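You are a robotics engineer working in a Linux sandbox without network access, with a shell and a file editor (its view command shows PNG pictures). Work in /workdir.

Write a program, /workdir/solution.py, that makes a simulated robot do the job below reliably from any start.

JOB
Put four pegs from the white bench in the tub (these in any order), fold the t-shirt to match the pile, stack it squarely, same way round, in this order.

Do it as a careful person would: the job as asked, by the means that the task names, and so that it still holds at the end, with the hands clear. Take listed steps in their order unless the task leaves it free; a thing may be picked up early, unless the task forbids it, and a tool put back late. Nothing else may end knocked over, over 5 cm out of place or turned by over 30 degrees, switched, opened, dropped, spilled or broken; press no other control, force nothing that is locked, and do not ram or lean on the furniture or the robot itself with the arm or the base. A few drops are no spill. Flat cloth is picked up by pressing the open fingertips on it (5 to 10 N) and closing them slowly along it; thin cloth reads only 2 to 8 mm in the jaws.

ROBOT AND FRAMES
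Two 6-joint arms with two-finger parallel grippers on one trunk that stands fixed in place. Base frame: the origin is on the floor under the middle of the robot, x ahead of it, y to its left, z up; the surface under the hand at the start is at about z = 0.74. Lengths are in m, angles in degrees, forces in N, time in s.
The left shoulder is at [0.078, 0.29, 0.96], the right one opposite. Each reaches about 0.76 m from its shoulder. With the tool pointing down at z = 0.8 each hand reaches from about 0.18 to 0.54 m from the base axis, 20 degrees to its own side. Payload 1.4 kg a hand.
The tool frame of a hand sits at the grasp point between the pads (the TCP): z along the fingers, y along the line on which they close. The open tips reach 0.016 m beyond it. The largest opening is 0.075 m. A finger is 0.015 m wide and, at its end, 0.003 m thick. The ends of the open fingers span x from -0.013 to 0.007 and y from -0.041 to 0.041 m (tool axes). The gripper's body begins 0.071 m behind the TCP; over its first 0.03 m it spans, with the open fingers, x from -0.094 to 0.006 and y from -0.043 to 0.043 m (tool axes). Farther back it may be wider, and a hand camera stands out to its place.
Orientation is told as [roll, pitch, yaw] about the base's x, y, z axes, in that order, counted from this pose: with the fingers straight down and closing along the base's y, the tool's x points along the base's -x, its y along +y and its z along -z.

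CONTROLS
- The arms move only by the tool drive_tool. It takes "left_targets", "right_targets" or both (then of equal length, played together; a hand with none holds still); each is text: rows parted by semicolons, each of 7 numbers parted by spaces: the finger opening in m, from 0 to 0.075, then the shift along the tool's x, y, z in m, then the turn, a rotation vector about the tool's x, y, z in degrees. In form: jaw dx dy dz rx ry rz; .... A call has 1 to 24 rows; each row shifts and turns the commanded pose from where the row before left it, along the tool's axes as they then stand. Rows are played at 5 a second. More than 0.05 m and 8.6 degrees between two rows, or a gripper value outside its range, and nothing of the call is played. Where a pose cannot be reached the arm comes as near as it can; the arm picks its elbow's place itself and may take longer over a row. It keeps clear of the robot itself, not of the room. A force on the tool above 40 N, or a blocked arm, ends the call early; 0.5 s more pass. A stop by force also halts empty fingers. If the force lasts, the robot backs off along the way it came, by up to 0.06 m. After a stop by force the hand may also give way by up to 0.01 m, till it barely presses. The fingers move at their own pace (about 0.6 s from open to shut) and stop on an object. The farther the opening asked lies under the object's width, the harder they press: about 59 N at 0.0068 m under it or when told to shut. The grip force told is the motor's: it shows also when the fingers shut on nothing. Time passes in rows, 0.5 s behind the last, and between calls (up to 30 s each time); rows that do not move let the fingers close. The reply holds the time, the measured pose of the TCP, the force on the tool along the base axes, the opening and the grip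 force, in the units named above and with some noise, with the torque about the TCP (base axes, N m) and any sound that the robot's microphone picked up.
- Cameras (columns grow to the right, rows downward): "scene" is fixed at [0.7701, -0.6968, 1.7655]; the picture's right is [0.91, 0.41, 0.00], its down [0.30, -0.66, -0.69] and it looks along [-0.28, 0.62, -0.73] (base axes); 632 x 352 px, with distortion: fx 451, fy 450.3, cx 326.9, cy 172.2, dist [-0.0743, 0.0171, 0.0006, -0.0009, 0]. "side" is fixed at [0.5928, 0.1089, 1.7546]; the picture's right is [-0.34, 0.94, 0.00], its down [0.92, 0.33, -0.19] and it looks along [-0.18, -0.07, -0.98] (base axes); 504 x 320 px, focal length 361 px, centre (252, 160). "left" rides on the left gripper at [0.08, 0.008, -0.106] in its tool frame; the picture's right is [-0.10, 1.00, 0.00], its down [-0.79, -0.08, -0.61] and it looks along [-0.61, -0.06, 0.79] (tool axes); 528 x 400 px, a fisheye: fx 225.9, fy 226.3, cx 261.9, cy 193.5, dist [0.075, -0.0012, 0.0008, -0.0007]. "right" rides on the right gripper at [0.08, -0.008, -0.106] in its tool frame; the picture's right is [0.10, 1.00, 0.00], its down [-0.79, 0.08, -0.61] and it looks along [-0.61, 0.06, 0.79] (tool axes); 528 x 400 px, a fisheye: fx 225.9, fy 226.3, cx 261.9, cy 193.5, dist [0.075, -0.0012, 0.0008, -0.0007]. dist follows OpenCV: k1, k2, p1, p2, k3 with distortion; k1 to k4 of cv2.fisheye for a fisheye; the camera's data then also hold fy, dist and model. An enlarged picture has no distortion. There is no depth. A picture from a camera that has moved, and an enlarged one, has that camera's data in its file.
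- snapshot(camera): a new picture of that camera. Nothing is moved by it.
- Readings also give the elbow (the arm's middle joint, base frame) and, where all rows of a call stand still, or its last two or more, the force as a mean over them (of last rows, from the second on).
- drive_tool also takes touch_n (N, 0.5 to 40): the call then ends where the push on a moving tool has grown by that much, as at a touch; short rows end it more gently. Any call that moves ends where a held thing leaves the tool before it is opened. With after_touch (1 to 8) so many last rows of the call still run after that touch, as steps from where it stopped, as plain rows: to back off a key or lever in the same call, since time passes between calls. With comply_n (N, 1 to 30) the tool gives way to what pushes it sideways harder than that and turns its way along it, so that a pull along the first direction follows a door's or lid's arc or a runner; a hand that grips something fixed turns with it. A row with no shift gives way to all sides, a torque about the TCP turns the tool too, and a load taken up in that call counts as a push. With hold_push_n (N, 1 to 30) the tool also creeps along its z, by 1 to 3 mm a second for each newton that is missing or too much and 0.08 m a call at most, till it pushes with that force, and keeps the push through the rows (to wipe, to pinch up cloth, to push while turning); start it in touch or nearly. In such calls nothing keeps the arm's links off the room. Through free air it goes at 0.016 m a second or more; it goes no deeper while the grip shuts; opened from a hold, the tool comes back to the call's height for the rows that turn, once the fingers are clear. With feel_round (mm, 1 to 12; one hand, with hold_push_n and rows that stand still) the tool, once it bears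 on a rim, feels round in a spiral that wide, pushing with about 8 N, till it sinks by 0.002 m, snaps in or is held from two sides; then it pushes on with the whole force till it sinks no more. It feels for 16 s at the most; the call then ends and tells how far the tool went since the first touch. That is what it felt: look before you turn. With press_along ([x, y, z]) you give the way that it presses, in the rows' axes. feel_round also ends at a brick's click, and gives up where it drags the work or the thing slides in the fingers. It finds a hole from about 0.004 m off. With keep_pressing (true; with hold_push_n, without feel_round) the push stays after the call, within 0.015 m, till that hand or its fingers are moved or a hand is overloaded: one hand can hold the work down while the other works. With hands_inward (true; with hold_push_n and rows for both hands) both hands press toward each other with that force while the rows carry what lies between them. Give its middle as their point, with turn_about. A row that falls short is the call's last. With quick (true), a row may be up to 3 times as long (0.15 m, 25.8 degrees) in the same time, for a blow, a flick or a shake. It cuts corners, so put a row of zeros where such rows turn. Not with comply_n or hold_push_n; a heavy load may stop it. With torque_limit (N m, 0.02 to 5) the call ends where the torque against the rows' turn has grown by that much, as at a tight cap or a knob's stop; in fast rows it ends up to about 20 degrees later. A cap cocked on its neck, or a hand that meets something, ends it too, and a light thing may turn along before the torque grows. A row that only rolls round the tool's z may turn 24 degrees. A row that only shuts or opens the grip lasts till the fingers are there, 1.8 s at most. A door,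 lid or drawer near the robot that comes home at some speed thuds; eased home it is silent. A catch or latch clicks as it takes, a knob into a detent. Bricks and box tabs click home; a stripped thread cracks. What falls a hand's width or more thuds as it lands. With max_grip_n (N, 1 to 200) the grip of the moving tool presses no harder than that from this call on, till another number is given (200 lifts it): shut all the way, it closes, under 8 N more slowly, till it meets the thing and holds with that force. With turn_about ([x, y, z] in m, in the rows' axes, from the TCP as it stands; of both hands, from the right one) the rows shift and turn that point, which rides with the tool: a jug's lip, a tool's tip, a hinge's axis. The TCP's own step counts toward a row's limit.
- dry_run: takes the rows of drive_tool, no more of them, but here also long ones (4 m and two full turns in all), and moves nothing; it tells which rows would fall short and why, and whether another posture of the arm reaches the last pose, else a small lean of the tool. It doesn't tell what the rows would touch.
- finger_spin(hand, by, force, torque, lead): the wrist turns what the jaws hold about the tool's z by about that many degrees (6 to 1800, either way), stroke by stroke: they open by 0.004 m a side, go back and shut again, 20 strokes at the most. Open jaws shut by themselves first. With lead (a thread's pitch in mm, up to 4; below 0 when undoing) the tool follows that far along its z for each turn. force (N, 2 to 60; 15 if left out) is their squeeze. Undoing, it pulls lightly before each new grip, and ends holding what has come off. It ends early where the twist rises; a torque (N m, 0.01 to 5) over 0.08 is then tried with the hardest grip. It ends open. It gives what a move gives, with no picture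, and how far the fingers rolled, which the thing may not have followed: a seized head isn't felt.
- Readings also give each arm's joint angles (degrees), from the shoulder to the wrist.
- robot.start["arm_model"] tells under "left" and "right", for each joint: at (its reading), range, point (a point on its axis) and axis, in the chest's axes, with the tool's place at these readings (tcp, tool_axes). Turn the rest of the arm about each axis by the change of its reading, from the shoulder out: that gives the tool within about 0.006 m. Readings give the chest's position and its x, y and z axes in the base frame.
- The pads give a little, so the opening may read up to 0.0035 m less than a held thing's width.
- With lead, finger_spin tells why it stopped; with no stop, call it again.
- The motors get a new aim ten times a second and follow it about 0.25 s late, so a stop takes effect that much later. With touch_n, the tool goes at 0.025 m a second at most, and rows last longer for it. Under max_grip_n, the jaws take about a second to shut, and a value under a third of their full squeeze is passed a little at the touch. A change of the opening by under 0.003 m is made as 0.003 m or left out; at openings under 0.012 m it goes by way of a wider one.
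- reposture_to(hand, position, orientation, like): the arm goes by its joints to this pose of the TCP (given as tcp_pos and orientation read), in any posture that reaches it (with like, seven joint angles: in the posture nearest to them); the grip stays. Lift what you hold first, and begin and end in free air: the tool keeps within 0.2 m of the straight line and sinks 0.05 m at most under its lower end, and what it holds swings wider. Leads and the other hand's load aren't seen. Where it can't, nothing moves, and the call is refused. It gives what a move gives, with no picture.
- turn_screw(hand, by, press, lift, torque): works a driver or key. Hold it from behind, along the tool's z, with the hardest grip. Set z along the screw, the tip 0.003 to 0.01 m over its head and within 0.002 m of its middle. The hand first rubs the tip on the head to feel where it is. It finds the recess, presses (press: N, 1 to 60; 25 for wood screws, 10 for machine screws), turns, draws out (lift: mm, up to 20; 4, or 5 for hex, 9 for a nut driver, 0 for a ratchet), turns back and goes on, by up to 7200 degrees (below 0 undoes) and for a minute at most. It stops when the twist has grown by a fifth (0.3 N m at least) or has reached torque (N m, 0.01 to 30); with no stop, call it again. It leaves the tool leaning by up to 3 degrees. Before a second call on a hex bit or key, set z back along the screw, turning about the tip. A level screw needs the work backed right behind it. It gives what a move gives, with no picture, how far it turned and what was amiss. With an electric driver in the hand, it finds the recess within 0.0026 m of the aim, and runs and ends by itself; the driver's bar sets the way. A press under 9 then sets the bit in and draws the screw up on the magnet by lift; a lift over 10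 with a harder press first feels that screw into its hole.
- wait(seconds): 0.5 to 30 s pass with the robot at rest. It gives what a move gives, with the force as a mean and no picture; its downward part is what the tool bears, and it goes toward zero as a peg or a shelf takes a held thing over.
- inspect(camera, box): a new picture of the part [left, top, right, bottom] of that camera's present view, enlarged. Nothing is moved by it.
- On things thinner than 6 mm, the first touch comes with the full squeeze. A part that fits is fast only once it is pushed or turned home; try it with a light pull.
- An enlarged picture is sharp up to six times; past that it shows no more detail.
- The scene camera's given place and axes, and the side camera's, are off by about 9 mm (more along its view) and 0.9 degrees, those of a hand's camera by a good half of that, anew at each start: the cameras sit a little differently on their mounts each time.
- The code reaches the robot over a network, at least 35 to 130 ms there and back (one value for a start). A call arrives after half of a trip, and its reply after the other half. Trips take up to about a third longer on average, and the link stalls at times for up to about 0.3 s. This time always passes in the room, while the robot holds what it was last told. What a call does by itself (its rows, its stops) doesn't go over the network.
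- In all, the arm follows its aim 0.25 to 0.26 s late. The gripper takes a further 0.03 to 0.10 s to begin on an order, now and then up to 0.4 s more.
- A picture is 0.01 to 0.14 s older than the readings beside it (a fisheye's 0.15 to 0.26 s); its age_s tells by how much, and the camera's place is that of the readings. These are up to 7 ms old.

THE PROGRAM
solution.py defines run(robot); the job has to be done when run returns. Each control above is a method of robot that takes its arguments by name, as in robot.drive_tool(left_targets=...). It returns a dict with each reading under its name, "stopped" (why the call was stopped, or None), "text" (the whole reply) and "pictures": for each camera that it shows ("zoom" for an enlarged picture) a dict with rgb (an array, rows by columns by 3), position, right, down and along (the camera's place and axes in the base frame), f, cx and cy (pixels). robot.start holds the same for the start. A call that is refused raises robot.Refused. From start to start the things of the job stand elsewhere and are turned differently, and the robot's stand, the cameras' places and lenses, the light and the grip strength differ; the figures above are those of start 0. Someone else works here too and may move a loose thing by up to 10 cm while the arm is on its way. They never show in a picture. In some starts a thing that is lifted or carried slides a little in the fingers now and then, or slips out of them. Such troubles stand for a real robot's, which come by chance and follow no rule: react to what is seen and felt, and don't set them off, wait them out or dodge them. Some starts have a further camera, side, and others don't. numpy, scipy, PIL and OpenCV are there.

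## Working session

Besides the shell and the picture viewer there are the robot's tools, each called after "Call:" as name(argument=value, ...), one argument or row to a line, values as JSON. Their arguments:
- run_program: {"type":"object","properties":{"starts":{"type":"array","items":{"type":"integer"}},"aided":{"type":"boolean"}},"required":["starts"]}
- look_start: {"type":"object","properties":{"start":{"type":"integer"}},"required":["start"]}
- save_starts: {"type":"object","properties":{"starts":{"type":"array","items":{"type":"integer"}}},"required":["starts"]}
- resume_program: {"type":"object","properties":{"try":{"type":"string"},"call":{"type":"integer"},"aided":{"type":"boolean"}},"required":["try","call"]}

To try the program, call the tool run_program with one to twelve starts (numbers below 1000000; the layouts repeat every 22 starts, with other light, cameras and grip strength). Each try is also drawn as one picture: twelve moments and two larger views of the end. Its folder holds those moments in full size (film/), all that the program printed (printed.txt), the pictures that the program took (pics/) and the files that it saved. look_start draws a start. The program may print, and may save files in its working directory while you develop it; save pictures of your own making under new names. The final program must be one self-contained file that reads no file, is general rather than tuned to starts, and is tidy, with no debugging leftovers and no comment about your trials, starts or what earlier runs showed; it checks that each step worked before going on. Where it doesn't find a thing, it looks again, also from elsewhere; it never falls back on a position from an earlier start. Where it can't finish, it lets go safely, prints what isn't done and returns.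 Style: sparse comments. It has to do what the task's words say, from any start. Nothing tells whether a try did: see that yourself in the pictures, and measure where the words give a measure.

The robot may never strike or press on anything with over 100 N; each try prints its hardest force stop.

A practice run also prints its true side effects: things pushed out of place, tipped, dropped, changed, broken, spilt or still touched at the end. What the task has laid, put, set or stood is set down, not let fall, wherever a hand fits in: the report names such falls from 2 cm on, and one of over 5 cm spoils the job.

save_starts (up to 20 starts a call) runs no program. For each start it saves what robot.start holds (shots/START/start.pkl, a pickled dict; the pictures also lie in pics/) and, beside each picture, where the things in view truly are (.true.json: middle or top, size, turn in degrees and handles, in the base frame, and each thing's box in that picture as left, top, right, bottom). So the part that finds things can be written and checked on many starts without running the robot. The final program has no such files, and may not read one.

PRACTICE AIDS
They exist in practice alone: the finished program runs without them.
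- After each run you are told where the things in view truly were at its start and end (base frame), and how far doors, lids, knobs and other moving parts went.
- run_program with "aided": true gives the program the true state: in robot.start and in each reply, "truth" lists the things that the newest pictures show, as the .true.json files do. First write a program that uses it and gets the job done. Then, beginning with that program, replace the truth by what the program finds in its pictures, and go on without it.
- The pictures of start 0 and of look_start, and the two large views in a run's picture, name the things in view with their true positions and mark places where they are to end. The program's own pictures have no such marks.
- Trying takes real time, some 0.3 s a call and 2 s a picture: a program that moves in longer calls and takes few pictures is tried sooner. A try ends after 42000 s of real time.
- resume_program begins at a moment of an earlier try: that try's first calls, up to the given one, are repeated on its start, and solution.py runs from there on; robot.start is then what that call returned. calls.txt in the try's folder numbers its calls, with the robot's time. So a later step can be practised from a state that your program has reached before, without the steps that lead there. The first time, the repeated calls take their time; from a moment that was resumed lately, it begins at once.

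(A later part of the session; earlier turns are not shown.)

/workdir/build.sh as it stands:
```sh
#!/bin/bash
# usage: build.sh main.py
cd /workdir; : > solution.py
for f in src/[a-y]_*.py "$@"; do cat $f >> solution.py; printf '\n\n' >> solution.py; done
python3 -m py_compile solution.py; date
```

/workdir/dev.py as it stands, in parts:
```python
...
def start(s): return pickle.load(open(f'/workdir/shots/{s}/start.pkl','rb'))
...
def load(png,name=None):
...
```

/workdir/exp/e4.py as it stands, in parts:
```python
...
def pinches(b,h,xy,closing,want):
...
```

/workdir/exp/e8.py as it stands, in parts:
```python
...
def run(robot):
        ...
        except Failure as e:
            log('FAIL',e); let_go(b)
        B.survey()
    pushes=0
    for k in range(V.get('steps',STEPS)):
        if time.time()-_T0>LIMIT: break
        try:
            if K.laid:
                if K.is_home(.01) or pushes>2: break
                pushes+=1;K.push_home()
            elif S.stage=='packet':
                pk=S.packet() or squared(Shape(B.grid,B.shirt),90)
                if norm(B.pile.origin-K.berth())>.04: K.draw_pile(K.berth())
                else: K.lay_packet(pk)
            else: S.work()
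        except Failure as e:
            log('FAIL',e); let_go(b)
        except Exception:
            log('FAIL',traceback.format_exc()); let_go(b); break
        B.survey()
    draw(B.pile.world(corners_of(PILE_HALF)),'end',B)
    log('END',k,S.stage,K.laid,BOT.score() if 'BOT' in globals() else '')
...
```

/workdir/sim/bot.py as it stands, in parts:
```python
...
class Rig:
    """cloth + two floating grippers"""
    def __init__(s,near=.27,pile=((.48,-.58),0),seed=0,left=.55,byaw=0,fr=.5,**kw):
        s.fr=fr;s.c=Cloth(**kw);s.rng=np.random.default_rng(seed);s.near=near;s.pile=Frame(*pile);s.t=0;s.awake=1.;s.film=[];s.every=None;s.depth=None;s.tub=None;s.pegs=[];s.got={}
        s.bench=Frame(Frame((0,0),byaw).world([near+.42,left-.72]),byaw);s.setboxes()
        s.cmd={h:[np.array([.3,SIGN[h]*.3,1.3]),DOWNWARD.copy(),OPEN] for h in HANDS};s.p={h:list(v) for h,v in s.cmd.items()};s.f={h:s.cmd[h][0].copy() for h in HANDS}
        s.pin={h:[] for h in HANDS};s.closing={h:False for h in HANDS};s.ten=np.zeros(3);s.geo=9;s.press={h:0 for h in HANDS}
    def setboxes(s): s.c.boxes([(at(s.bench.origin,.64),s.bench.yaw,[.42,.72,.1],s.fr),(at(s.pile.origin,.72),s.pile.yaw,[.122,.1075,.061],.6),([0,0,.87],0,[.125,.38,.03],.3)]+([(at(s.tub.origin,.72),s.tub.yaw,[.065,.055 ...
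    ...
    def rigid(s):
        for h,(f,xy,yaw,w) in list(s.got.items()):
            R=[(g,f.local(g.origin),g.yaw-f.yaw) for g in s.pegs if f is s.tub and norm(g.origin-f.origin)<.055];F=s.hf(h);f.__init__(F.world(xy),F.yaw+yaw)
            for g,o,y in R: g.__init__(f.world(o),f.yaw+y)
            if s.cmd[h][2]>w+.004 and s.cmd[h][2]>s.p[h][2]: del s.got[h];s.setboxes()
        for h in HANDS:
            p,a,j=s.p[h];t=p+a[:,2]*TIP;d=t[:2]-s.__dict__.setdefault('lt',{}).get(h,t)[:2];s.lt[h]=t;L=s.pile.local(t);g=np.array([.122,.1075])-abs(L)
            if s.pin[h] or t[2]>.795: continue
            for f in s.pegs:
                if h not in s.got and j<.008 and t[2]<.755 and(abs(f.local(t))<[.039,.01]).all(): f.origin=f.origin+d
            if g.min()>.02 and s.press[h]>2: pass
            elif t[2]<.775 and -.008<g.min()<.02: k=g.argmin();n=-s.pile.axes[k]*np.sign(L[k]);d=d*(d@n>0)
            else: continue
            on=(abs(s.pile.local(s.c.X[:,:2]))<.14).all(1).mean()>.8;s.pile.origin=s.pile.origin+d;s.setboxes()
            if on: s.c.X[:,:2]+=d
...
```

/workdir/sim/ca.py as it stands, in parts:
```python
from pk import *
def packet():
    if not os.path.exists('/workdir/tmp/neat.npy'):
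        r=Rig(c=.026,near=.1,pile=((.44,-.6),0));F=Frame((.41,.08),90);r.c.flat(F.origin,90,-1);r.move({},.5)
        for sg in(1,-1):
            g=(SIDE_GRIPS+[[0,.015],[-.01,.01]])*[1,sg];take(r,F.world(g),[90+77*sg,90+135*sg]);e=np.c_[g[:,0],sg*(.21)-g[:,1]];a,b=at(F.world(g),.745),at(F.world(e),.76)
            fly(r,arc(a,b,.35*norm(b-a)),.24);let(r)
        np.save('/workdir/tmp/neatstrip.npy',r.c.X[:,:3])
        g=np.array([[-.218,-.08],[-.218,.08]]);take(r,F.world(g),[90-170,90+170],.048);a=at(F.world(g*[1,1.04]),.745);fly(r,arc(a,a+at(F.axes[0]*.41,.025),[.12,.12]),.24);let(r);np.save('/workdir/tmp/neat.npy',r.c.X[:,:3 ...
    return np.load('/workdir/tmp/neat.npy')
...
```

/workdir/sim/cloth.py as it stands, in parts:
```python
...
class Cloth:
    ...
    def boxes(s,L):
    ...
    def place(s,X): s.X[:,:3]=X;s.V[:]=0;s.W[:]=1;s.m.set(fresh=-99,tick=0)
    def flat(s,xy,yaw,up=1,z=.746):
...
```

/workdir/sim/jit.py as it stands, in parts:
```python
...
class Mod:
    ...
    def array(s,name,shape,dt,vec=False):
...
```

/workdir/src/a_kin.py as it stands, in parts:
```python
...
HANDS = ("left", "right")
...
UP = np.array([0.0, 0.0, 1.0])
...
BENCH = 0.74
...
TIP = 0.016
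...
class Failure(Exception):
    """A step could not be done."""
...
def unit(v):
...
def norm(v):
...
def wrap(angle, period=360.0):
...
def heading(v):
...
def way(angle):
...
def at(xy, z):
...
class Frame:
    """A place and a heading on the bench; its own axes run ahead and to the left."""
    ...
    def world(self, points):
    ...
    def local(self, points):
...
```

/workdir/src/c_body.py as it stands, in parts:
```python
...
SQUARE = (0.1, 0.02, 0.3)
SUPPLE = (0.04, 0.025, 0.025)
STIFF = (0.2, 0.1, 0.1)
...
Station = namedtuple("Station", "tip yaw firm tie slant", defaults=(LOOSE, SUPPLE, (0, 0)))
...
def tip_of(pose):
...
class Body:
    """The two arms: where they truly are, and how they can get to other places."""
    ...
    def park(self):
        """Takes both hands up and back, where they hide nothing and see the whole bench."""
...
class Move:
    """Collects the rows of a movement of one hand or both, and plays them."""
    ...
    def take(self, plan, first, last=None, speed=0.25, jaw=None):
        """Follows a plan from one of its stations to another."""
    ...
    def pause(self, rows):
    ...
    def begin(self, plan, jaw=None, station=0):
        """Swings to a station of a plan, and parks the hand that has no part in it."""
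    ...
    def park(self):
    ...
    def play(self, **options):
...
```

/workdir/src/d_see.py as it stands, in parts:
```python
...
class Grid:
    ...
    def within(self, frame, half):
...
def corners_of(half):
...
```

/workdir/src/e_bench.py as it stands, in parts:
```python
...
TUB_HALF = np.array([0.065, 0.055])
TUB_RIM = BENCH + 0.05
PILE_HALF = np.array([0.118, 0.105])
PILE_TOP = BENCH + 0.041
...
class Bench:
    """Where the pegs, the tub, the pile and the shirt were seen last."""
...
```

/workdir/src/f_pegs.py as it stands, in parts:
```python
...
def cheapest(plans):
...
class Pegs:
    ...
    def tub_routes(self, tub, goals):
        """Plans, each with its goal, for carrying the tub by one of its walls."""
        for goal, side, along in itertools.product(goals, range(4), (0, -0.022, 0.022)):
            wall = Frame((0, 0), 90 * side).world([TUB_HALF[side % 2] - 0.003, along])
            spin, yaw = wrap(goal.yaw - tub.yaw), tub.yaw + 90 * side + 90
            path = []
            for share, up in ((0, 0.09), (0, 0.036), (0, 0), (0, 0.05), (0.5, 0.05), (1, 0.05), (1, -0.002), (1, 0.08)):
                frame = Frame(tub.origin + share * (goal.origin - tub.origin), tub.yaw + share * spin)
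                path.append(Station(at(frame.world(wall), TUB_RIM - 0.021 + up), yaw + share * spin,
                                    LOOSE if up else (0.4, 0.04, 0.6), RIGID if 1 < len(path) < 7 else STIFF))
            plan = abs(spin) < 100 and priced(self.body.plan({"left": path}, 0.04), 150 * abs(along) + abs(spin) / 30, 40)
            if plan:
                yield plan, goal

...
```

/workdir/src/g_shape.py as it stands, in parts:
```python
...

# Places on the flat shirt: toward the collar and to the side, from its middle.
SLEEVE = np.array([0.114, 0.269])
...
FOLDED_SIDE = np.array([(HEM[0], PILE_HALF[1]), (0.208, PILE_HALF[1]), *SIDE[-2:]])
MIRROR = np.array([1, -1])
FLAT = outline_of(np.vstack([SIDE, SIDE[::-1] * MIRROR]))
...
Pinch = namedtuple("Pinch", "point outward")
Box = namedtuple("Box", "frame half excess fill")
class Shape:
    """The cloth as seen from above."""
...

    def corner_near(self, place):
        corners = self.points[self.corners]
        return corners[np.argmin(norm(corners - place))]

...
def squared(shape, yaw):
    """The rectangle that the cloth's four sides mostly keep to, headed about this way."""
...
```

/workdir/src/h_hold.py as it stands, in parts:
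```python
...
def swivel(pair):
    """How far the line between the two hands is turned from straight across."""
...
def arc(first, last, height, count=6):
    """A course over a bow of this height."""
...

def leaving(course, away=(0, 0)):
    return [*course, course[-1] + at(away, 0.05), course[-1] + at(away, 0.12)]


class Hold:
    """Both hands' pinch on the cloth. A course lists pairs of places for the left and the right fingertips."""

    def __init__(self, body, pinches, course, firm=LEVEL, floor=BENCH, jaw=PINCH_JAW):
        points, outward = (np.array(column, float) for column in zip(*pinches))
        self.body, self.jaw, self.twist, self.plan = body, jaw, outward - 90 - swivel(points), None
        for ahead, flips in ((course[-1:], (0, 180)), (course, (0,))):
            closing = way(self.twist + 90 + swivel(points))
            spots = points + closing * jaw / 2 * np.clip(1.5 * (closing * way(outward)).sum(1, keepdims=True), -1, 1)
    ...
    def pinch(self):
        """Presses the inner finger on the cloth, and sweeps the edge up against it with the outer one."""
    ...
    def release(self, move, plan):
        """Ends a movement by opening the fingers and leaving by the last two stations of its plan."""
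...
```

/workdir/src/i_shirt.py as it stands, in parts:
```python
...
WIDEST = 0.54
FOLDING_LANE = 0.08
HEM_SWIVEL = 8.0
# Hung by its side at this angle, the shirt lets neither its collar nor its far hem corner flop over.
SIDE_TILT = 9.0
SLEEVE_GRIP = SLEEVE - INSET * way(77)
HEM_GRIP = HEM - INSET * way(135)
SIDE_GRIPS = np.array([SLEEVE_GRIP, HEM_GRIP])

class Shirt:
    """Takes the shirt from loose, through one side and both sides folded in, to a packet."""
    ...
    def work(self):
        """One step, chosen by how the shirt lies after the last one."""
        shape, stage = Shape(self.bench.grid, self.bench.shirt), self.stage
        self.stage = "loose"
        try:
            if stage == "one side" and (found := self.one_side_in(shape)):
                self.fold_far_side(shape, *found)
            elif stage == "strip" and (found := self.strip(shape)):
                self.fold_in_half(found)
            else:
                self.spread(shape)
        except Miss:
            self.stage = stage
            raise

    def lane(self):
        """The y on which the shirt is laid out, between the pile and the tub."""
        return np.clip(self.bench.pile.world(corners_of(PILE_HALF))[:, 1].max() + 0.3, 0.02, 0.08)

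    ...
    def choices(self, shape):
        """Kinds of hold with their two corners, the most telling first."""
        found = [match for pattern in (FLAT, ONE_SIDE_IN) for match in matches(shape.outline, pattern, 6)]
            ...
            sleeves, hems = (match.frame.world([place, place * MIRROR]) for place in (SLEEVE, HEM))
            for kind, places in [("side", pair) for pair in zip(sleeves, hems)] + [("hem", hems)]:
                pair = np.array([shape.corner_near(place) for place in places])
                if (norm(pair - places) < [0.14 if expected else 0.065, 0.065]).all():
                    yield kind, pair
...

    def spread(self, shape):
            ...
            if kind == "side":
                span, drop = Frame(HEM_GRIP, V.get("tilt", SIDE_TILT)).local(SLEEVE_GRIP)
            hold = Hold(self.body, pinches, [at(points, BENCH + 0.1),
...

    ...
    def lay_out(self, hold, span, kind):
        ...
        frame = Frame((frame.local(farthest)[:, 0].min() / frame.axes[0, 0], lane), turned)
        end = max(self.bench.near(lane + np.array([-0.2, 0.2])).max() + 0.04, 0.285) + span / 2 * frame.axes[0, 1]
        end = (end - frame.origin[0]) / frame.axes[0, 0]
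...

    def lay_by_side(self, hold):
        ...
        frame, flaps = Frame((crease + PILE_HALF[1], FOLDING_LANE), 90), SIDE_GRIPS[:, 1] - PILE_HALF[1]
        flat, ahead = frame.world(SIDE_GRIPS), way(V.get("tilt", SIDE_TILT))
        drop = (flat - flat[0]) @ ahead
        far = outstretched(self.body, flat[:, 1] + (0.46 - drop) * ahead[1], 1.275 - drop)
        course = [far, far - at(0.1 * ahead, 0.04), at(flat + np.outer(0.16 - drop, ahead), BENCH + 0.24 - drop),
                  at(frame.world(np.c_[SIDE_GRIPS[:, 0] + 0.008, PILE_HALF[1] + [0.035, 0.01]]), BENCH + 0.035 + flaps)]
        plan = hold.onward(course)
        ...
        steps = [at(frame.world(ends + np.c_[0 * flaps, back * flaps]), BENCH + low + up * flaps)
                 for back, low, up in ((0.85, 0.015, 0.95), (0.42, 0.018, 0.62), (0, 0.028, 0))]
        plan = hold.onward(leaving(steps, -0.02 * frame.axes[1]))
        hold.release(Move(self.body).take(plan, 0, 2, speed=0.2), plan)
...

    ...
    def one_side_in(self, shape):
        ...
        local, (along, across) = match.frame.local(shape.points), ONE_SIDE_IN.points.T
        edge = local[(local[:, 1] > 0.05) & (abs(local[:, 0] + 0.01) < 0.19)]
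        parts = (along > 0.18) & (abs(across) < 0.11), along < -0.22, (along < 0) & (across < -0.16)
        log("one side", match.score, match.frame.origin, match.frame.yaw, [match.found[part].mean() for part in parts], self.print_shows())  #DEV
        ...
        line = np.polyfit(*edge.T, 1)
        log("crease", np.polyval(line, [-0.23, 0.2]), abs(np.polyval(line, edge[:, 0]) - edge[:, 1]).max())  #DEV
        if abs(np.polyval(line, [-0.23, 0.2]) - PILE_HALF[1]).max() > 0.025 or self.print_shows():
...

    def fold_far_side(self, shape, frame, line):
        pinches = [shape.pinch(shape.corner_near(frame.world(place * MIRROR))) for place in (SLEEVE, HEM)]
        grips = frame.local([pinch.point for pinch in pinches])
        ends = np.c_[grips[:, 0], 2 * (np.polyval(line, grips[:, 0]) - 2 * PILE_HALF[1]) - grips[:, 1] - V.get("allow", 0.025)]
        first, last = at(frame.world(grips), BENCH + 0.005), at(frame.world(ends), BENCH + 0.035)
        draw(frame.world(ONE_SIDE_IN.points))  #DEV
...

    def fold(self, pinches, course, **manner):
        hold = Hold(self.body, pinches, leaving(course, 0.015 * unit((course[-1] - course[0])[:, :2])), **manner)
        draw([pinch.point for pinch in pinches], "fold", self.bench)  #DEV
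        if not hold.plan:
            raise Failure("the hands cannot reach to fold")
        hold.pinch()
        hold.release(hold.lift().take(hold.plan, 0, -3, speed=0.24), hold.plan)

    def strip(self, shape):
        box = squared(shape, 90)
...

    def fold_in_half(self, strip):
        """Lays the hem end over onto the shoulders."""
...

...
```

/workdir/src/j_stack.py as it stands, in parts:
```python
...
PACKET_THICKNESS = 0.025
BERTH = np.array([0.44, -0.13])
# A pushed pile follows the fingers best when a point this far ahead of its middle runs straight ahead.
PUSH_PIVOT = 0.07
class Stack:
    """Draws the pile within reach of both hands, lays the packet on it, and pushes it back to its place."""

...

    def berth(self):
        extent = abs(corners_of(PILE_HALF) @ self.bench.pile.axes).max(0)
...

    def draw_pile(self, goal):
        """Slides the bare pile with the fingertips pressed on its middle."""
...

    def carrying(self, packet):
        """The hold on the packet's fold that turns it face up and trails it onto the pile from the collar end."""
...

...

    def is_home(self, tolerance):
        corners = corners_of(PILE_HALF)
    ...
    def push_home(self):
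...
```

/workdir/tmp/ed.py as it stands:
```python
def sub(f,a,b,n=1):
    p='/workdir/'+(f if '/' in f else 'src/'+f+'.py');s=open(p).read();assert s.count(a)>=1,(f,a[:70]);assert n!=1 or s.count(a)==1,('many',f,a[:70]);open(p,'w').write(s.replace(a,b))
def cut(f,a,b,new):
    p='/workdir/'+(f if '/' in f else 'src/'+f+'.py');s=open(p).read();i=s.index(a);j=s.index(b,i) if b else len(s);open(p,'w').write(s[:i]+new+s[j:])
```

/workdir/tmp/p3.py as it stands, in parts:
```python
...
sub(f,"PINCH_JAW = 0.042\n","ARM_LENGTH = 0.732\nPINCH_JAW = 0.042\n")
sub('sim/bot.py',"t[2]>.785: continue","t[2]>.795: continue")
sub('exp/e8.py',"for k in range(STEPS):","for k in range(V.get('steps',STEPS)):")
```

View /workdir/v/a.png

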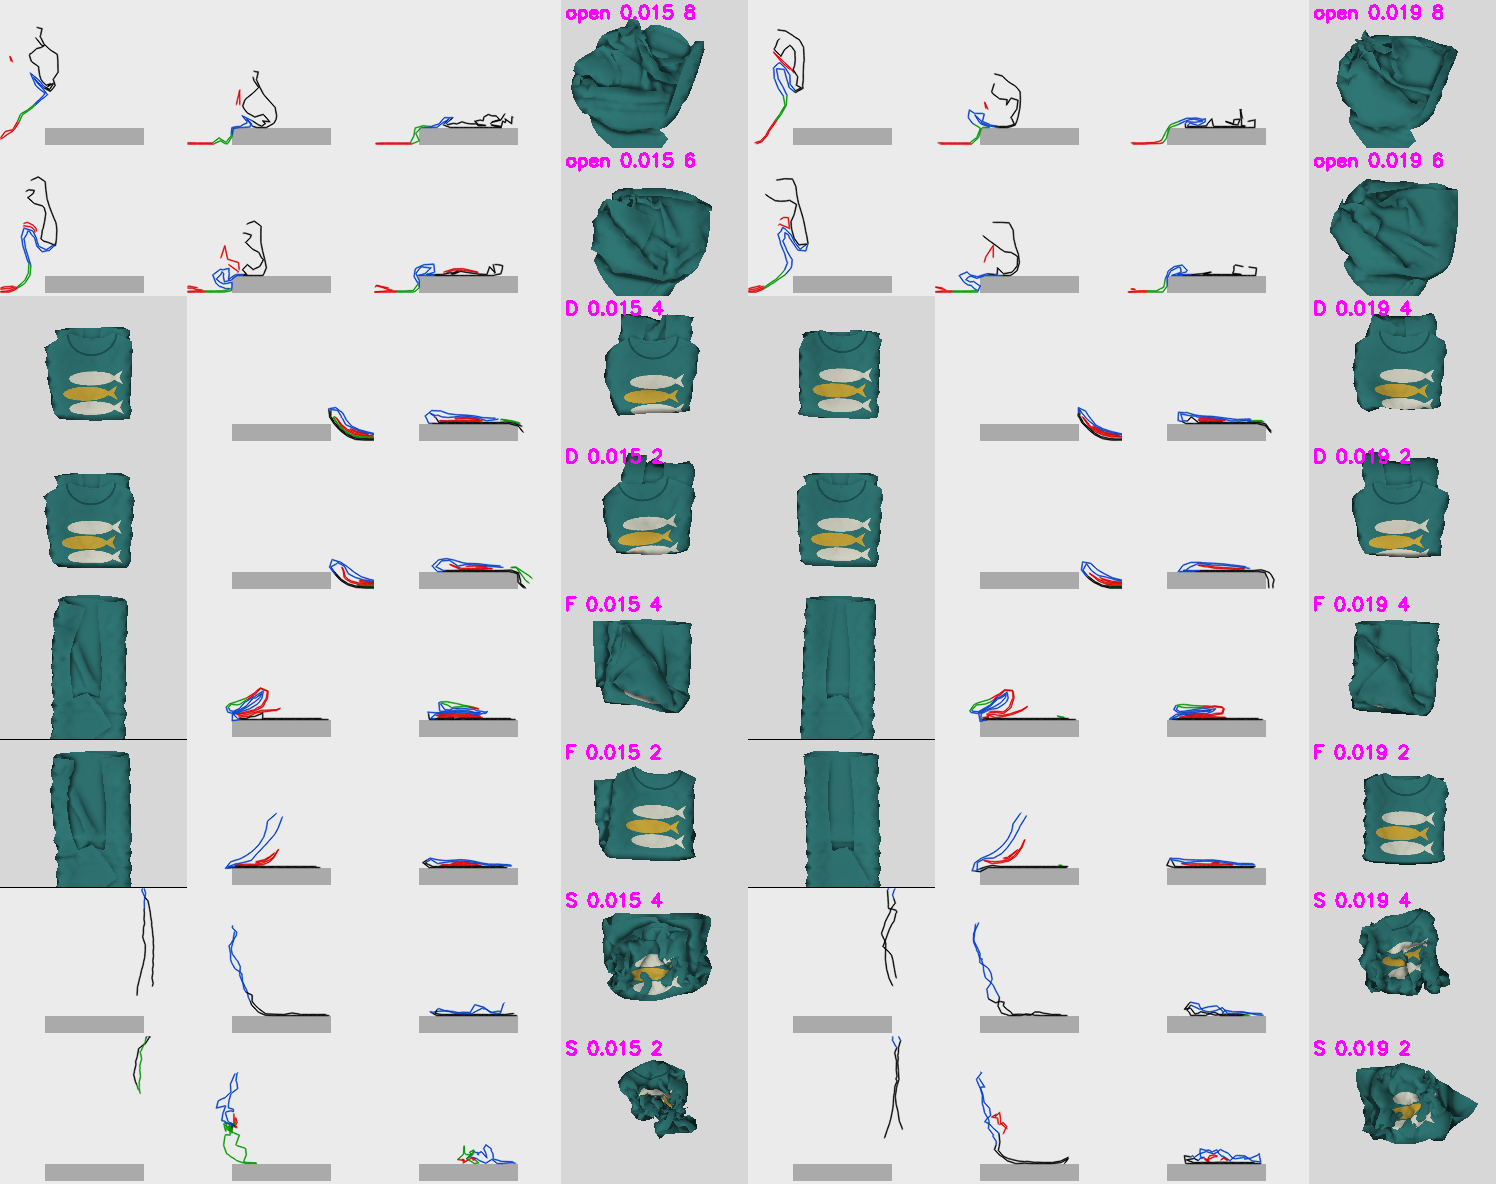

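```bash
cd /workdir && cp -r src old/src_before_mirror
cd tmp && python3 - <<'E'
from ed import *
cut('g_shape','# Places on the flat','MIRROR =','''# Places on the flat shirt: toward the hem and to the side, from its middle.
SLEEVE = np.array([-0.114, 0.269])
HEM = np.array([0.23, 0.177])
SIDE = np.array([HEM, (-0.033, 0.175), (-0.022, 0.211), SLEEVE, (-0.189, 0.151), (-0.23, 0.055), (-0.21, 0.015)])
FOLDED_SIDE = np.array([(HEM[0], PILE_HALF[1]), (-0.208, PILE_HALF[1]), *SIDE[-2:]])
''')
f='i_shirt'
sub(f,'FOLDING_LANE = 0.08\nHEM_SWIVEL = 8.0','FOLDING_LANE = 0.03\nHEM_SWIVEL = -8.0')
sub(f,'way(77)','way(103)');sub(f,'way(135)','way(45)');sub(f,'[SLEEVE_GRIP, HEM_GRIP]','[HEM_GRIP, SLEEVE_GRIP]')
sub(f,'+ 0.3, 0.02, 0.08)','+ 0.3, 0, 0.05)')
sub(f,'zip(sleeves, hems)','zip(hems, sleeves)');sub(f,'[0.14 if expected else 0.065, 0.065]','[0.065, 0.14 if expected else 0.065]')
sub(f,'Frame(HEM_GRIP, V.get("tilt", SIDE_TILT)).local(SLEEVE_GRIP)','Frame(SLEEVE_GRIP, -V.get("tilt", SIDE_TILT)).local(HEM_GRIP)')
sub(f,'+ span / 2 * frame.axes[0, 1]','- span / 2 * frame.axes[0, 1]')
sub(f,'way(V.get("tilt", SIDE_TILT))','way(-V.get("tilt", SIDE_TILT))');sub(f,'(flat - flat[0]) @ ahead','(flat - flat[1]) @ ahead')
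sub(f,'SIDE_GRIPS[:, 0] + 0.008, PILE_HALF[1] + [0.035, 0.01]','SIDE_GRIPS[:, 0] - 0.008, PILE_HALF[1] + [0.01, 0.035]')
sub(f,'abs(local[:, 0] + 0.01)','abs(local[:, 0] - 0.01)')
sub(f,'(along > 0.18) & (abs(across) < 0.11), along < -0.22, (along < 0) &','(along < -0.18) & (abs(across) < 0.11), along > 0.22, (along > 0) &')
sub(f,'[-0.23, 0.2]','[-0.2, 0.23]',2);sub(f,'for place in (SLEEVE, HEM)]\n        grips','for place in (HEM, SLEEVE)]\n        grips')
sub(f,'self.fold_in_half(found)','self.fold_in_half(shape, found)')
sub(f,'leaving(steps, -0.02 * frame.axes[1])','leaving(steps, -frame.axes[1])');sub(f,'(0, 0.028, 0))]','(0, 0.022, 0))]')
sub(f,'at(frame.world(ends), BENCH + 0.035)','at(frame.world(ends), BENCH + np.array([0.022, 0.028]))')
cut(f,'    def fold(self','    def strip(','''    def fold(self, pinches, course, **manner):
        draw([pinch.point for pinch in pinches], "fold", self.bench)  #DEV
        hold = either_way(self.body, pinches, course, **manner)
        hold.pinch()
        hold.release(hold.lift().take(hold.plan, 0, -3, speed=0.24), hold.plan)

''')
cut(f,'    def fold_in_half','    def packet(','''    def fold_in_half(self, shape, strip):
        """Lays the shoulders over onto the hem."""
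        frame, grips = strip.frame, shape.end_grips(strip)
        first = at(frame.world(grips), BENCH + 0.005)
        last = at(frame.world(grips * [0, 1.04] + [strip.half[0] - V.get("half", 0.035), 0]), BENCH + 0.032)
        draw(frame.world(corners_of(strip.half)))  #DEV
        self.fold([Pinch(point, frame.yaw + 180) for point in first[:, :2]], arc(first, last, [0.125, 0.125]), firm=SQUARE)
        self.stage = "packet"

''')
sub('g_shape','    def corner_near','''    def end_grips(self, box):
        """Two places just inside the rear end of the cloth's rectangle, in that rectangle's frame."""
        along, across = box.frame.local(self.cells).T
        return np.array([[along[abs(across - side) < 0.008].min() + V.get("inset", 0.024), side]
                         for side in np.array([1, -1]) * (box.half[1] - 0.026)])

    def corner_near''')
cut('h_hold','def leaving','class Hold','''def leaving(course, onward=None):
    """Adds the way off the cloth; going onward first wipes the pinched edge flat."""
    step = UP * 0.05 if onward is None else at(V.get("wipe", 0.035) * onward, 0.004)
    return [*course, course[-1] + step, course[-1] + step + UP * 0.08]


''')
open('/workdir/src/h_hold.py','a').write('''

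def either_way(body, pinches, course, **manner):
    """The hold for a course, with the hands whichever way round suits the arms better."""
    course = np.array(leaving(course, unit((course[-1] - course[0])[:, :2])))
    holds = [Hold(body, pinches[::order], list(course[:, ::order]), **manner)
             for order in (1, -1) if abs(swivel(course[0, ::order])) < 125]
    log("either", [hold.plan and hold.plan.cost for hold in holds])  #DEV
    holds = [hold for hold in holds if hold.plan]
    if not holds:
        raise Failure("the hands cannot both reach the cloth there")
    return min(holds, key=lambda hold: hold.plan.cost)
''')
f='j_stack'
cut(f,'BERTH =','# A pushed','PILE_GAP = 0.035\n')
cut(f,'    """Draws the pile within','    def __init__','    """Brings the pile up to the packet, slides the packet onto it, and takes the pile back to its place."""\n\n')
cut(f,'    def berth(self','    def draw_pile','''    def load(self, packet):
        """One step toward having the packet on the pile."""
        pile, frame = self.bench.pile, packet.frame
        berth = Frame(frame.world([-packet.half[0] - PILE_GAP - PILE_HALF[0], 0]), frame.yaw)
        askew = abs(wrap(berth.yaw - pile.yaw))
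        goal = berth.world([-0.04 * (askew > 20), 0])
        log("load", berth.local(pile.origin), wrap(pile.yaw - berth.yaw))  #DEV
        if askew > 7 and norm(goal - pile.origin) < 0.05:
            self.turn_pile(berth if askew > 20 else Frame(pile.origin, berth.yaw))
        elif (abs(berth.axes @ (goal - pile.origin)) > [0.025, 0.018]).any():
            self.draw_pile(goal)
        else:
            self.slide_packet(packet)

    def take_back(self):
        """One step toward having the pile in its place."""
        pile, home = self.bench.pile, self.home
        if abs(wrap(pile.yaw - home.yaw)) > 45:
            yaw = home.yaw + np.clip(wrap(heading(home.origin - pile.origin) + 90 - home.yaw), -25, 25)
            self.turn_pile(Frame(pile.origin + 0.04 * unit(home.origin - pile.origin), yaw))
        else:
            self.push_home()

''')
cut(f,'    def carrying(self','    def is_home','''    def turning(self, goal, side):
        """A plan for turning the pile by pushing near two opposite corners."""
        pile, spin, paths = self.bench.pile, wrap(goal.yaw - self.bench.pile.yaw), {}
        steps = [(0, 0.035, 0.11), (0, 0.03, 0.01), *((share, 0.007, 0.01) for share in np.linspace(0, 1, 5)),
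                 (1, 0.03, 0.014), (1, 0.045, 0.11)]
        for hand, yaw in zip(HANDS, pile.yaw + 90 * side + np.array([0, 180])):
            paths[hand] = []
            for share, off, up in steps:
                frame = Frame(pile.origin + share * (goal.origin - pile.origin), yaw + share * spin)
                spot = frame.world([-PILE_HALF[side % 2] - off, np.sign(spin) * (0.03 - PILE_HALF[1 - side % 2])])
                paths[hand].append(Station(at(spot, BENCH + up), yaw + share * spin / 3, SUPPLE, STIFF, 25 * frame.axes[0]))
        crossed = any(abs(swivel([paths[h][k].tip for h in HANDS])) > 100 for k in (0, -1))
        return None if crossed else self.body.plan(paths, 0.004)

    def turn_pile(self, goal):
        self.body.room.boxes.pop("pile", None)
        plan = cheapest(self.turning(goal, side) for side in range(4))
        if not plan:
            raise Failure("the pile cannot be turned")
        log("turn", plan.cost, goal.origin, goal.yaw)  #DEV
        draw(goal.world(corners_of(PILE_HALF))); draw([tip_of(p)[:2] for p in plan.poses["left"]])  #DEV
        draw([tip_of(p)[:2] for p in plan.poses["right"]], "turn", self.bench)  #DEV
        self.bench.pile_goal = goal
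        move = Move(self.body).begin(plan, 0.004).take(plan, 1, speed=0.17).take(plan, 2, speed=0.05)
        move.take(plan, 3, -3, speed=0.1).pause(1).take(plan, -2, -1, speed=0.2).park().play()

    def slide_packet(self, packet):
        """Draws the packet by its fold up over the pile's collar end; it never hangs, so it stays folded."""
        frame, pile = packet.frame, self.bench.pile
        grips = Shape(self.bench.grid, self.bench.shirt).end_grips(packet)
        end = V.get("end", 0.02) - PILE_HALF[0]
        course = [at(frame.world(grips - [0.005, 0]), BENCH + 0.055)]
        course += [at(pile.world(grips * [0, 1.03] + [along, 0]), PILE_TOP + up)
                   for along, up in ((PILE_HALF[0], 0.04), (end + 0.07, 0.036), (end, 0.02))]
        draw(frame.world(corners_of(packet.half))); draw(frame.world(grips), "carry", self.bench)  #DEV
        hold = either_way(self.body, [Pinch(point, frame.yaw + 180) for point in frame.world(grips)], course, firm=SQUARE, jaw=0.048)
        hold.pinch()
        self.laid, self.bench.pile_top = True, PILE_TOP + PACKET_THICKNESS
        hold.release(hold.lift().take(hold.plan, 0, -3, speed=0.15), hold.plan)

''')
sub('f_pegs','''            for share, up in ((0, 0.09), (0, 0.036), (0, 0), (0, 0.05), (0.5, 0.05), (1, 0.05), (1, -0.002), (1, 0.08)):''','''            for share, up in ((0, 0.09), (0, 0.036), (0, 0), (0, lift), (0.5, lift), (1, lift), (1, -0.002), (1, 0.08)):''')
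sub('f_pegs','''by one of its walls."""
''','''by one of its walls."""
        lift = 0.03 if self.bench.pegs else 0.013
''')
cut('exp/e8.py',"                if K.is_home(.01)","            else: S.work()","""                if K.is_home(.012) or pushes>3: break
                pushes+=1;K.take_back()
            elif S.stage=='packet': K.load(S.packet() or squared(Shape(B.grid,B.shirt),90))
""")
sub('sim/bot.py',"""        for h in HANDS:
            p,a,j=s.p[h];t=p+a[:,2]*TIP;d=""","""        T=np.array([s.p[h][0]+s.p[h][1][:,2]*TIP for h in HANDS]);F=Frame(T.mean(0),heading(T[0]-T[1]));was=s.__dict__.get('couple');s.couple=None
        if T[:,2].max()<.77 and not any(s.pin.values()) and(abs((abs(s.pile.local(T))-[.122,.1075]).max(1))<.012).all():
            s.couple=F;s.lt={}
            if was:
                if(abs(s.pile.local(s.c.X[:,:2]))<.14).all(1).mean()>.8: s.c.X[:,:2]=F.world(was.local(s.c.X[:,:2]))
                s.pile=Frame(F.world(was.local(s.pile.origin)),s.pile.yaw+F.yaw-was.yaw);s.setboxes()
            return
        for h in HANDS:
            p,a,j=s.p[h];t=p+a[:,2]*TIP;d=""")
E
cd /workdir && cat > tmp/k8.py <<'E'
exec(open('/workdir/dev.py').read())
V={};O=[]
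def log(*a):
    if a[0] in('either','turn'): O.append([x and round(float(x)) for x in np.atleast_1d(a[1])])
def draw(*a): pass
class R: start=start(11)
b=Body(R);b.room.boxes['tub']=Frame((.48,.38),0),TUB_HALF,BENCH,TUB_RIM
def stop(*a,**k): raise Failure('ok')
Hold.pinch=stop;Move.begin=stop
B=Bench(b);S=Shirt(B);K=Stack(B)
def T(f,*a):
    try: f(*a)
    except Failure as e:
        if 'turned' in str(e): O.append(None)
for lane in(0,.03,.06):
  for x,yaw in((.39,90),(.42,90),(.45,90),(.41,83),(.41,97)):
    O.clear();F=Frame((x,lane),yaw);b.room.boxes.pop('pile',None)
    T(S.fold_in_half,Shape(B.grid,B.grid.within(F,[.225,.105])),Box(F,np.array([.225,.105]),0,1))
    P=Box(Frame(F.world([.115,0]),yaw),np.array([.115,.105]),0,1);B.shirt=B.grid.within(P.frame,P.half);berth=Frame(P.frame.world([-.268,0]),yaw)
    for y0 in(-25,20): B.pile=Frame(berth.world([-.04,0]),y0);T(K.load,P)
    B.pile=berth;b.room.boxes['pile']=berth,PILE_HALF,BENCH,PILE_TOP;T(K.load,P);T(K.turn_pile,Frame(berth.origin+[0,-.04],0))
    print(lane,x,yaw,O)
E
export OPENBLAS_NUM_THREADS=1; python3 - < tmp/k8.py
```

```text
0 0.39 90 [[14, 11], [26], [4], [3, 3], [7]]
0 0.42 90 [[4, 5], [29], [4], [2, 3], [6]]
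0 0.45 90 [[4, 15], [40], [5], [11, 5], [7]]
0 0.41 83 [[9, 27], [25], [4], [4, 4], [6]]
0 0.41 97 [[4, None], [32], [4], [1, 5], [8]]
0.03 0.39 90 [[6, 6], [23], [4], [2, 3], [7]]
0.03 0.42 90 [[3, 4], [23], [4], [3, 3], [6]]
0.03 0.45 90 [[4, 4], [29], [4], [6, 6], [6]]
0.03 0.41 83 [[4, 22], [22], [4], [2, 3], [5]]
0.03 0.41 97 [[2, None], [25], [4], [1, 5], [8]]
0.06 0.39 90 [[4, 9], [21], [4], [2, 3], [7]]
0.06 0.42 90 [[4, 3], [20], [4], [3, 3], [6]]
0.06 0.45 90 [[4, 4], [23], [5], [3, 3], [6]]
0.06 0.41 83 [[3, 9], [20], [4], [2, 3], [5]]
0.06 0.41 97 [[5, 3], [21], [4], [10, 5], [8]]
```

```bash
cd /workdir && export OPENBLAS_NUM_THREADS=1 && for d in runs/014_*; do grep seen $d/log.txt | sed -n '1p;4p' | awk '{printf "%s ",$NF}'; echo -n "| "; done; echo; grep seen tmp/w/0_3/log.txt | head -1; ./build.sh exp/devlib.py exp/which.py exp/e8.py && cd sim && time python3 go.py 11:0 11:1 14:2 12:3 pegs=False "flat=(.52,.03,-8,-1)" damp=5 "V=[{'steps':12,'kw':{'c':c}} for c in(.015,.017,.019,.021)]" && cd .. && grep -h END tmp/w/{11_0,11_1,14_2,12_3}/log.txt; python3 show.py tmp/w/11_0 tmp/w/11_1 tmp/w/14_2 tmp/w/12_3 res=.005 cols=12
```

```text
0.5618 0.8859 | 0.774 0.846 | 0.7751 0.8565 | 0.8257 0.8751 | 0.6839 0.7729 | 0.8387 0.8717 | 0.6928 0.8272 | 0.6715 0.7288 | 0.6703 0.8673 | 0.8381 0.867 | 0 0 | 0 0 | 
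[5 2s 1] seen [['tub', array([0.47 , 0.388]), -180], ['pile', array([ 0.527, -0.186]), -20]] 0.6706
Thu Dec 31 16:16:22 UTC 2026
11:0 t=126/26 pegs 0 tub 0.000 0 pile 0.631 [] 1 ['the fingers missed the cloth']
11:1 t=152/43 pegs 0 tub 0.000 0 pile 0.568 [] 0 []
14:2 t=123/24 pegs 0 tub 0.000 0 pile 0.581 [] 0 []
12:3 t=140/39 pegs 0 tub 0.000 0 pile 0.237 [] 0 []
[86 126s 26] END 11 packet False {'edges': [0.185, 0.15, -0.143, -0.155], 'size': [0.285, 0.209], 'yaw': 7, 'fill': 0.75, 'neck': [0.108, 0.218], 'up': False, 'z': [0.741, 0.8]}
[100 152s 43] END 11 packet False {'edges': [0.176, 0.227, -0.182, -0.195], 'size': [0.218, 0.234], 'yaw': -8, 'fill': 0.93, 'neck': [0.186, 0.285], 'up': True, 'z': [0.741, 0.78]}
[85 123s 24] END 11 packet False {'edges': [0.242, 0.131, -0.212, -0.036], 'size': [0.222, 0.291], 'yaw': 28, 'fill': 0.74, 'neck': [0.26, 0.174], 'up': True, 'z': [0.741, 0.796]}
[94 140s 39] END 11 packet True {'edges': [0.013, 0.062, -0.007, -0.026], 'size': [0.21, 0.273], 'yaw': 14, 'fill': 0.76, 'neck': [0.067, 0.07], 'up': True, 'z': [0.632, 0.826]}
real	1m23.149s
user	2m11.498s
sys	0m1.100s
```

View /workdir/v/a.png

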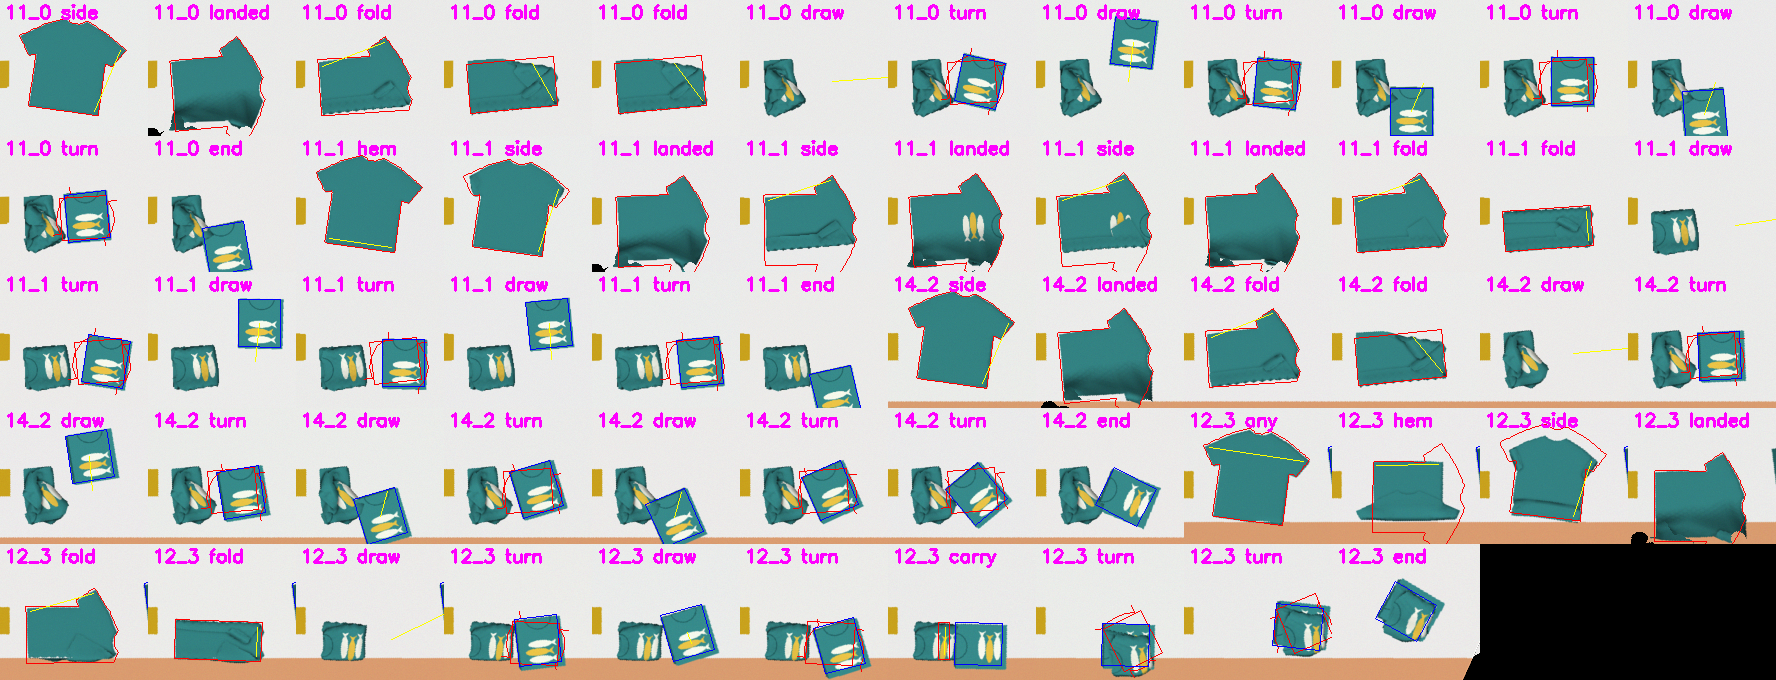

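```bash
cd /workdir && export OPENBLAS_NUM_THREADS=1 && grep -E "crease|one side|landed|pinch |strip|choice" tmp/w/{11_0,11_1,14_2,12_3}/log.txt | cut -c7-190 | head -60; python3 show.py tmp/w/11_0 tmp/w/14_2 res=.002 cols=5 "only=['fold']" "box=(.22,.72,-.28,.32)"
```

```text
11_0/log.txt:[5 2s 1] choice side [[0.2915, -0.0936], [0.5966, -0.221]] 2.3235
11_0/log.txt:[6 7s 2] pinch [array([-0.154,  0.439]), array([-0.24 ,  0.123])]
11_0/log.txt:[11 14s 6] landed [[0.8582, array([-0.003,  0.   ]), 94.7928]]
11_0/log.txt:[17 21s 9] one side 1.1351 [0.391 0.03 ] 93.8289 [0.8077, 0.9667, 0.9583] False
11_0/log.txt:[17 21s 9] crease [0.083 0.096] 0.0046
11_0/log.txt:[18 25s 10] pinch [array([0.152, 0.442]), array([0.247, 0.127])]
11_0/log.txt:[24 32s 13] strip [0.425 0.039] 95.0 [0.219 0.124] 0.0189 0.9357
11_0/log.txt:[25 36s 14] pinch [None, array([-0.063,  0.031])]
11_0/log.txt:[31 41s 16] strip [0.427 0.038] 95.0 [0.219 0.126] 0.016 0.9258
11_0/log.txt:[32 45s 17] pinch [array([0.149, 0.155]), array([-0.061,  0.029])]
11_1/log.txt:[5 2s 1] choice side [[0.2908, -0.0959], [0.5928, -0.2224]] None
11_1/log.txt:[5 2s 1] choice side [[0.3367, 0.2125], [0.6586, 0.2508]] None
11_1/log.txt:[5 2s 1] choice hem [[0.3367, 0.2125], [0.2908, -0.0959]] 17.9546
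11_1/log.txt:[6 7s 2] pinch [array([0.156, 0.439]), array([-0.158,  0.441])]
11_1/log.txt:[15 18s 7] choice side [[0.273, -0.0931], [0.5841, -0.1947]] 3.7465
11_1/log.txt:[17 24s 8] pinch [array([-0.156,  0.44 ]), array([-0.221,  0.117])]
11_1/log.txt:[22 31s 12] landed [[0.8486, array([-0.007,  0.009]), 92.4698]]
11_1/log.txt:[28 38s 14] one side 1.0516 [0.382 0.028] 90.9716 [0.7692, 1.0, 1.0] False
11_1/log.txt:[28 38s 14] crease [0.074 0.1  ] 0.0025
11_1/log.txt:[28 38s 14] choice side [[0.5254, 0.2367], [0.6257, -0.0736]] 2.1589
11_1/log.txt:[29 42s 15] pinch [array([0.153, 0.44 ]), array([0.242, 0.127])]
11_1/log.txt:[34 49s 19] landed [[0.9011, array([0.003, 0.002]), 94.2572]]
11_1/log.txt:[39 55s 22] one side 1.3832 [0.39  0.033] 94.3584 [1.0, 1.0, 1.0] True
11_1/log.txt:[39 55s 22] crease [0.102 0.101] 0.0066
11_1/log.txt:[39 55s 22] choice side [[0.5257, 0.2481], [0.6346, -0.0568]] 2.2131
11_1/log.txt:[40 59s 23] pinch [array([-0.153,  0.437]), array([-0.241,  0.126])]
11_1/log.txt:[45 66s 27] landed [[0.8805, array([0.003, 0.004]), 94.0335]]
11_1/log.txt:[50 71s 30] one side 1.3795 [0.389 0.033] 94.2992 [1.0, 1.0, 1.0] False
11_1/log.txt:[50 71s 30] crease [0.102 0.101] 0.006
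11_1/log.txt:[51 76s 31] pinch [array([0.149, 0.439]), array([0.241, 0.125])]
11_1/log.txt:[57 83s 34] strip [0.387 0.041] 94.0 [0.22  0.099] 0.0102 0.9838
11_1/log.txt:[58 88s 35] pinch [array([0.074, 0.032]), array([-0.08 ,  0.031])]
14_2/log.txt:[5 2s 1] choice side [[0.2926, -0.0942], [0.5946, -0.2237]] 1.6284
14_2/log.txt:[6 7s 2] pinch [array([-0.154,  0.439]), array([-0.242,  0.123])]
14_2/log.txt:[11 14s 6] landed [[0.8519, array([-0.004, -0.   ]), 95.4265]]
14_2/log.txt:[17 21s 9] one side 1.1786 [0.393 0.031] 93.6545 [0.9231, 0.9333, 0.9167] False
14_2/log.txt:[17 21s 9] crease [0.083 0.1  ] 0.0039
14_2/log.txt:[18 25s 10] pinch [array([0.154, 0.434]), array([0.243, 0.122])]
14_2/log.txt:[24 32s 12] strip [0.421 0.04 ] 96.0 [0.219 0.118] 0.0308 0.9224
14_2/log.txt:[25 36s 13] pinch [array([0.137, 0.161]), array([-0.063,  0.027])]
12_3/log.txt:[5 2s 1] choice side [[0.3316, 0.2132], [0.6513, 0.2508]] None
12_3/log.txt:[5 2s 1] choice any [[0.6513, 0.2508], [0.3316, 0.2132]] None
12_3/log.txt:[5 2s 1] choice any [[0.6513, 0.2508], [0.7066, -0.0503]] None
12_3/log.txt:[5 2s 1] choice any [[0.6513, 0.2508], [0.584, -0.2184]] 1.6744
12_3/log.txt:[6 7s 2] pinch [array([0.237, 0.131]), array([-0.238,  0.133])]
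12_3/log.txt:[15 18s 8] choice hem [[0.5641, 0.1558], [0.5672, -0.1503]] 1.5343
12_3/log.txt:[16 22s 9] pinch [array([0.157, 0.429]), array([-0.151,  0.432])]
12_3/log.txt:[25 34s 14] choice side [[0.3084, -0.0852], [0.5818, -0.1767]] 1.7107
12_3/log.txt:[26 38s 15] pinch [array([-0.142,  0.438]), array([-0.244,  0.133])]
12_3/log.txt:[31 45s 19] landed [[0.7987, array([-0.011,  0.037]), 89.9818]]
12_3/log.txt:[37 52s 21] one side 1.0168 [0.361 0.019] 90.3702 [0.6538, 0.9, 1.0] False
12_3/log.txt:[37 52s 21] crease [0.085 0.087] 0.0182
12_3/log.txt:[38 56s 22] pinch [array([0.145, 0.438]), array([0.235, 0.128])]
12_3/log.txt:[44 63s 24] strip [0.368 0.029] 88.0 [0.216 0.098] 0.0095 0.9785
12_3/log.txt:[45 67s 26] pinch [array([-0.078,  0.035]), array([0.068, 0.034])]
12_3/log.txt:[76 114s 33] pinch [array([-0.045,  0.187]), array([0.096, 0.186])]
```

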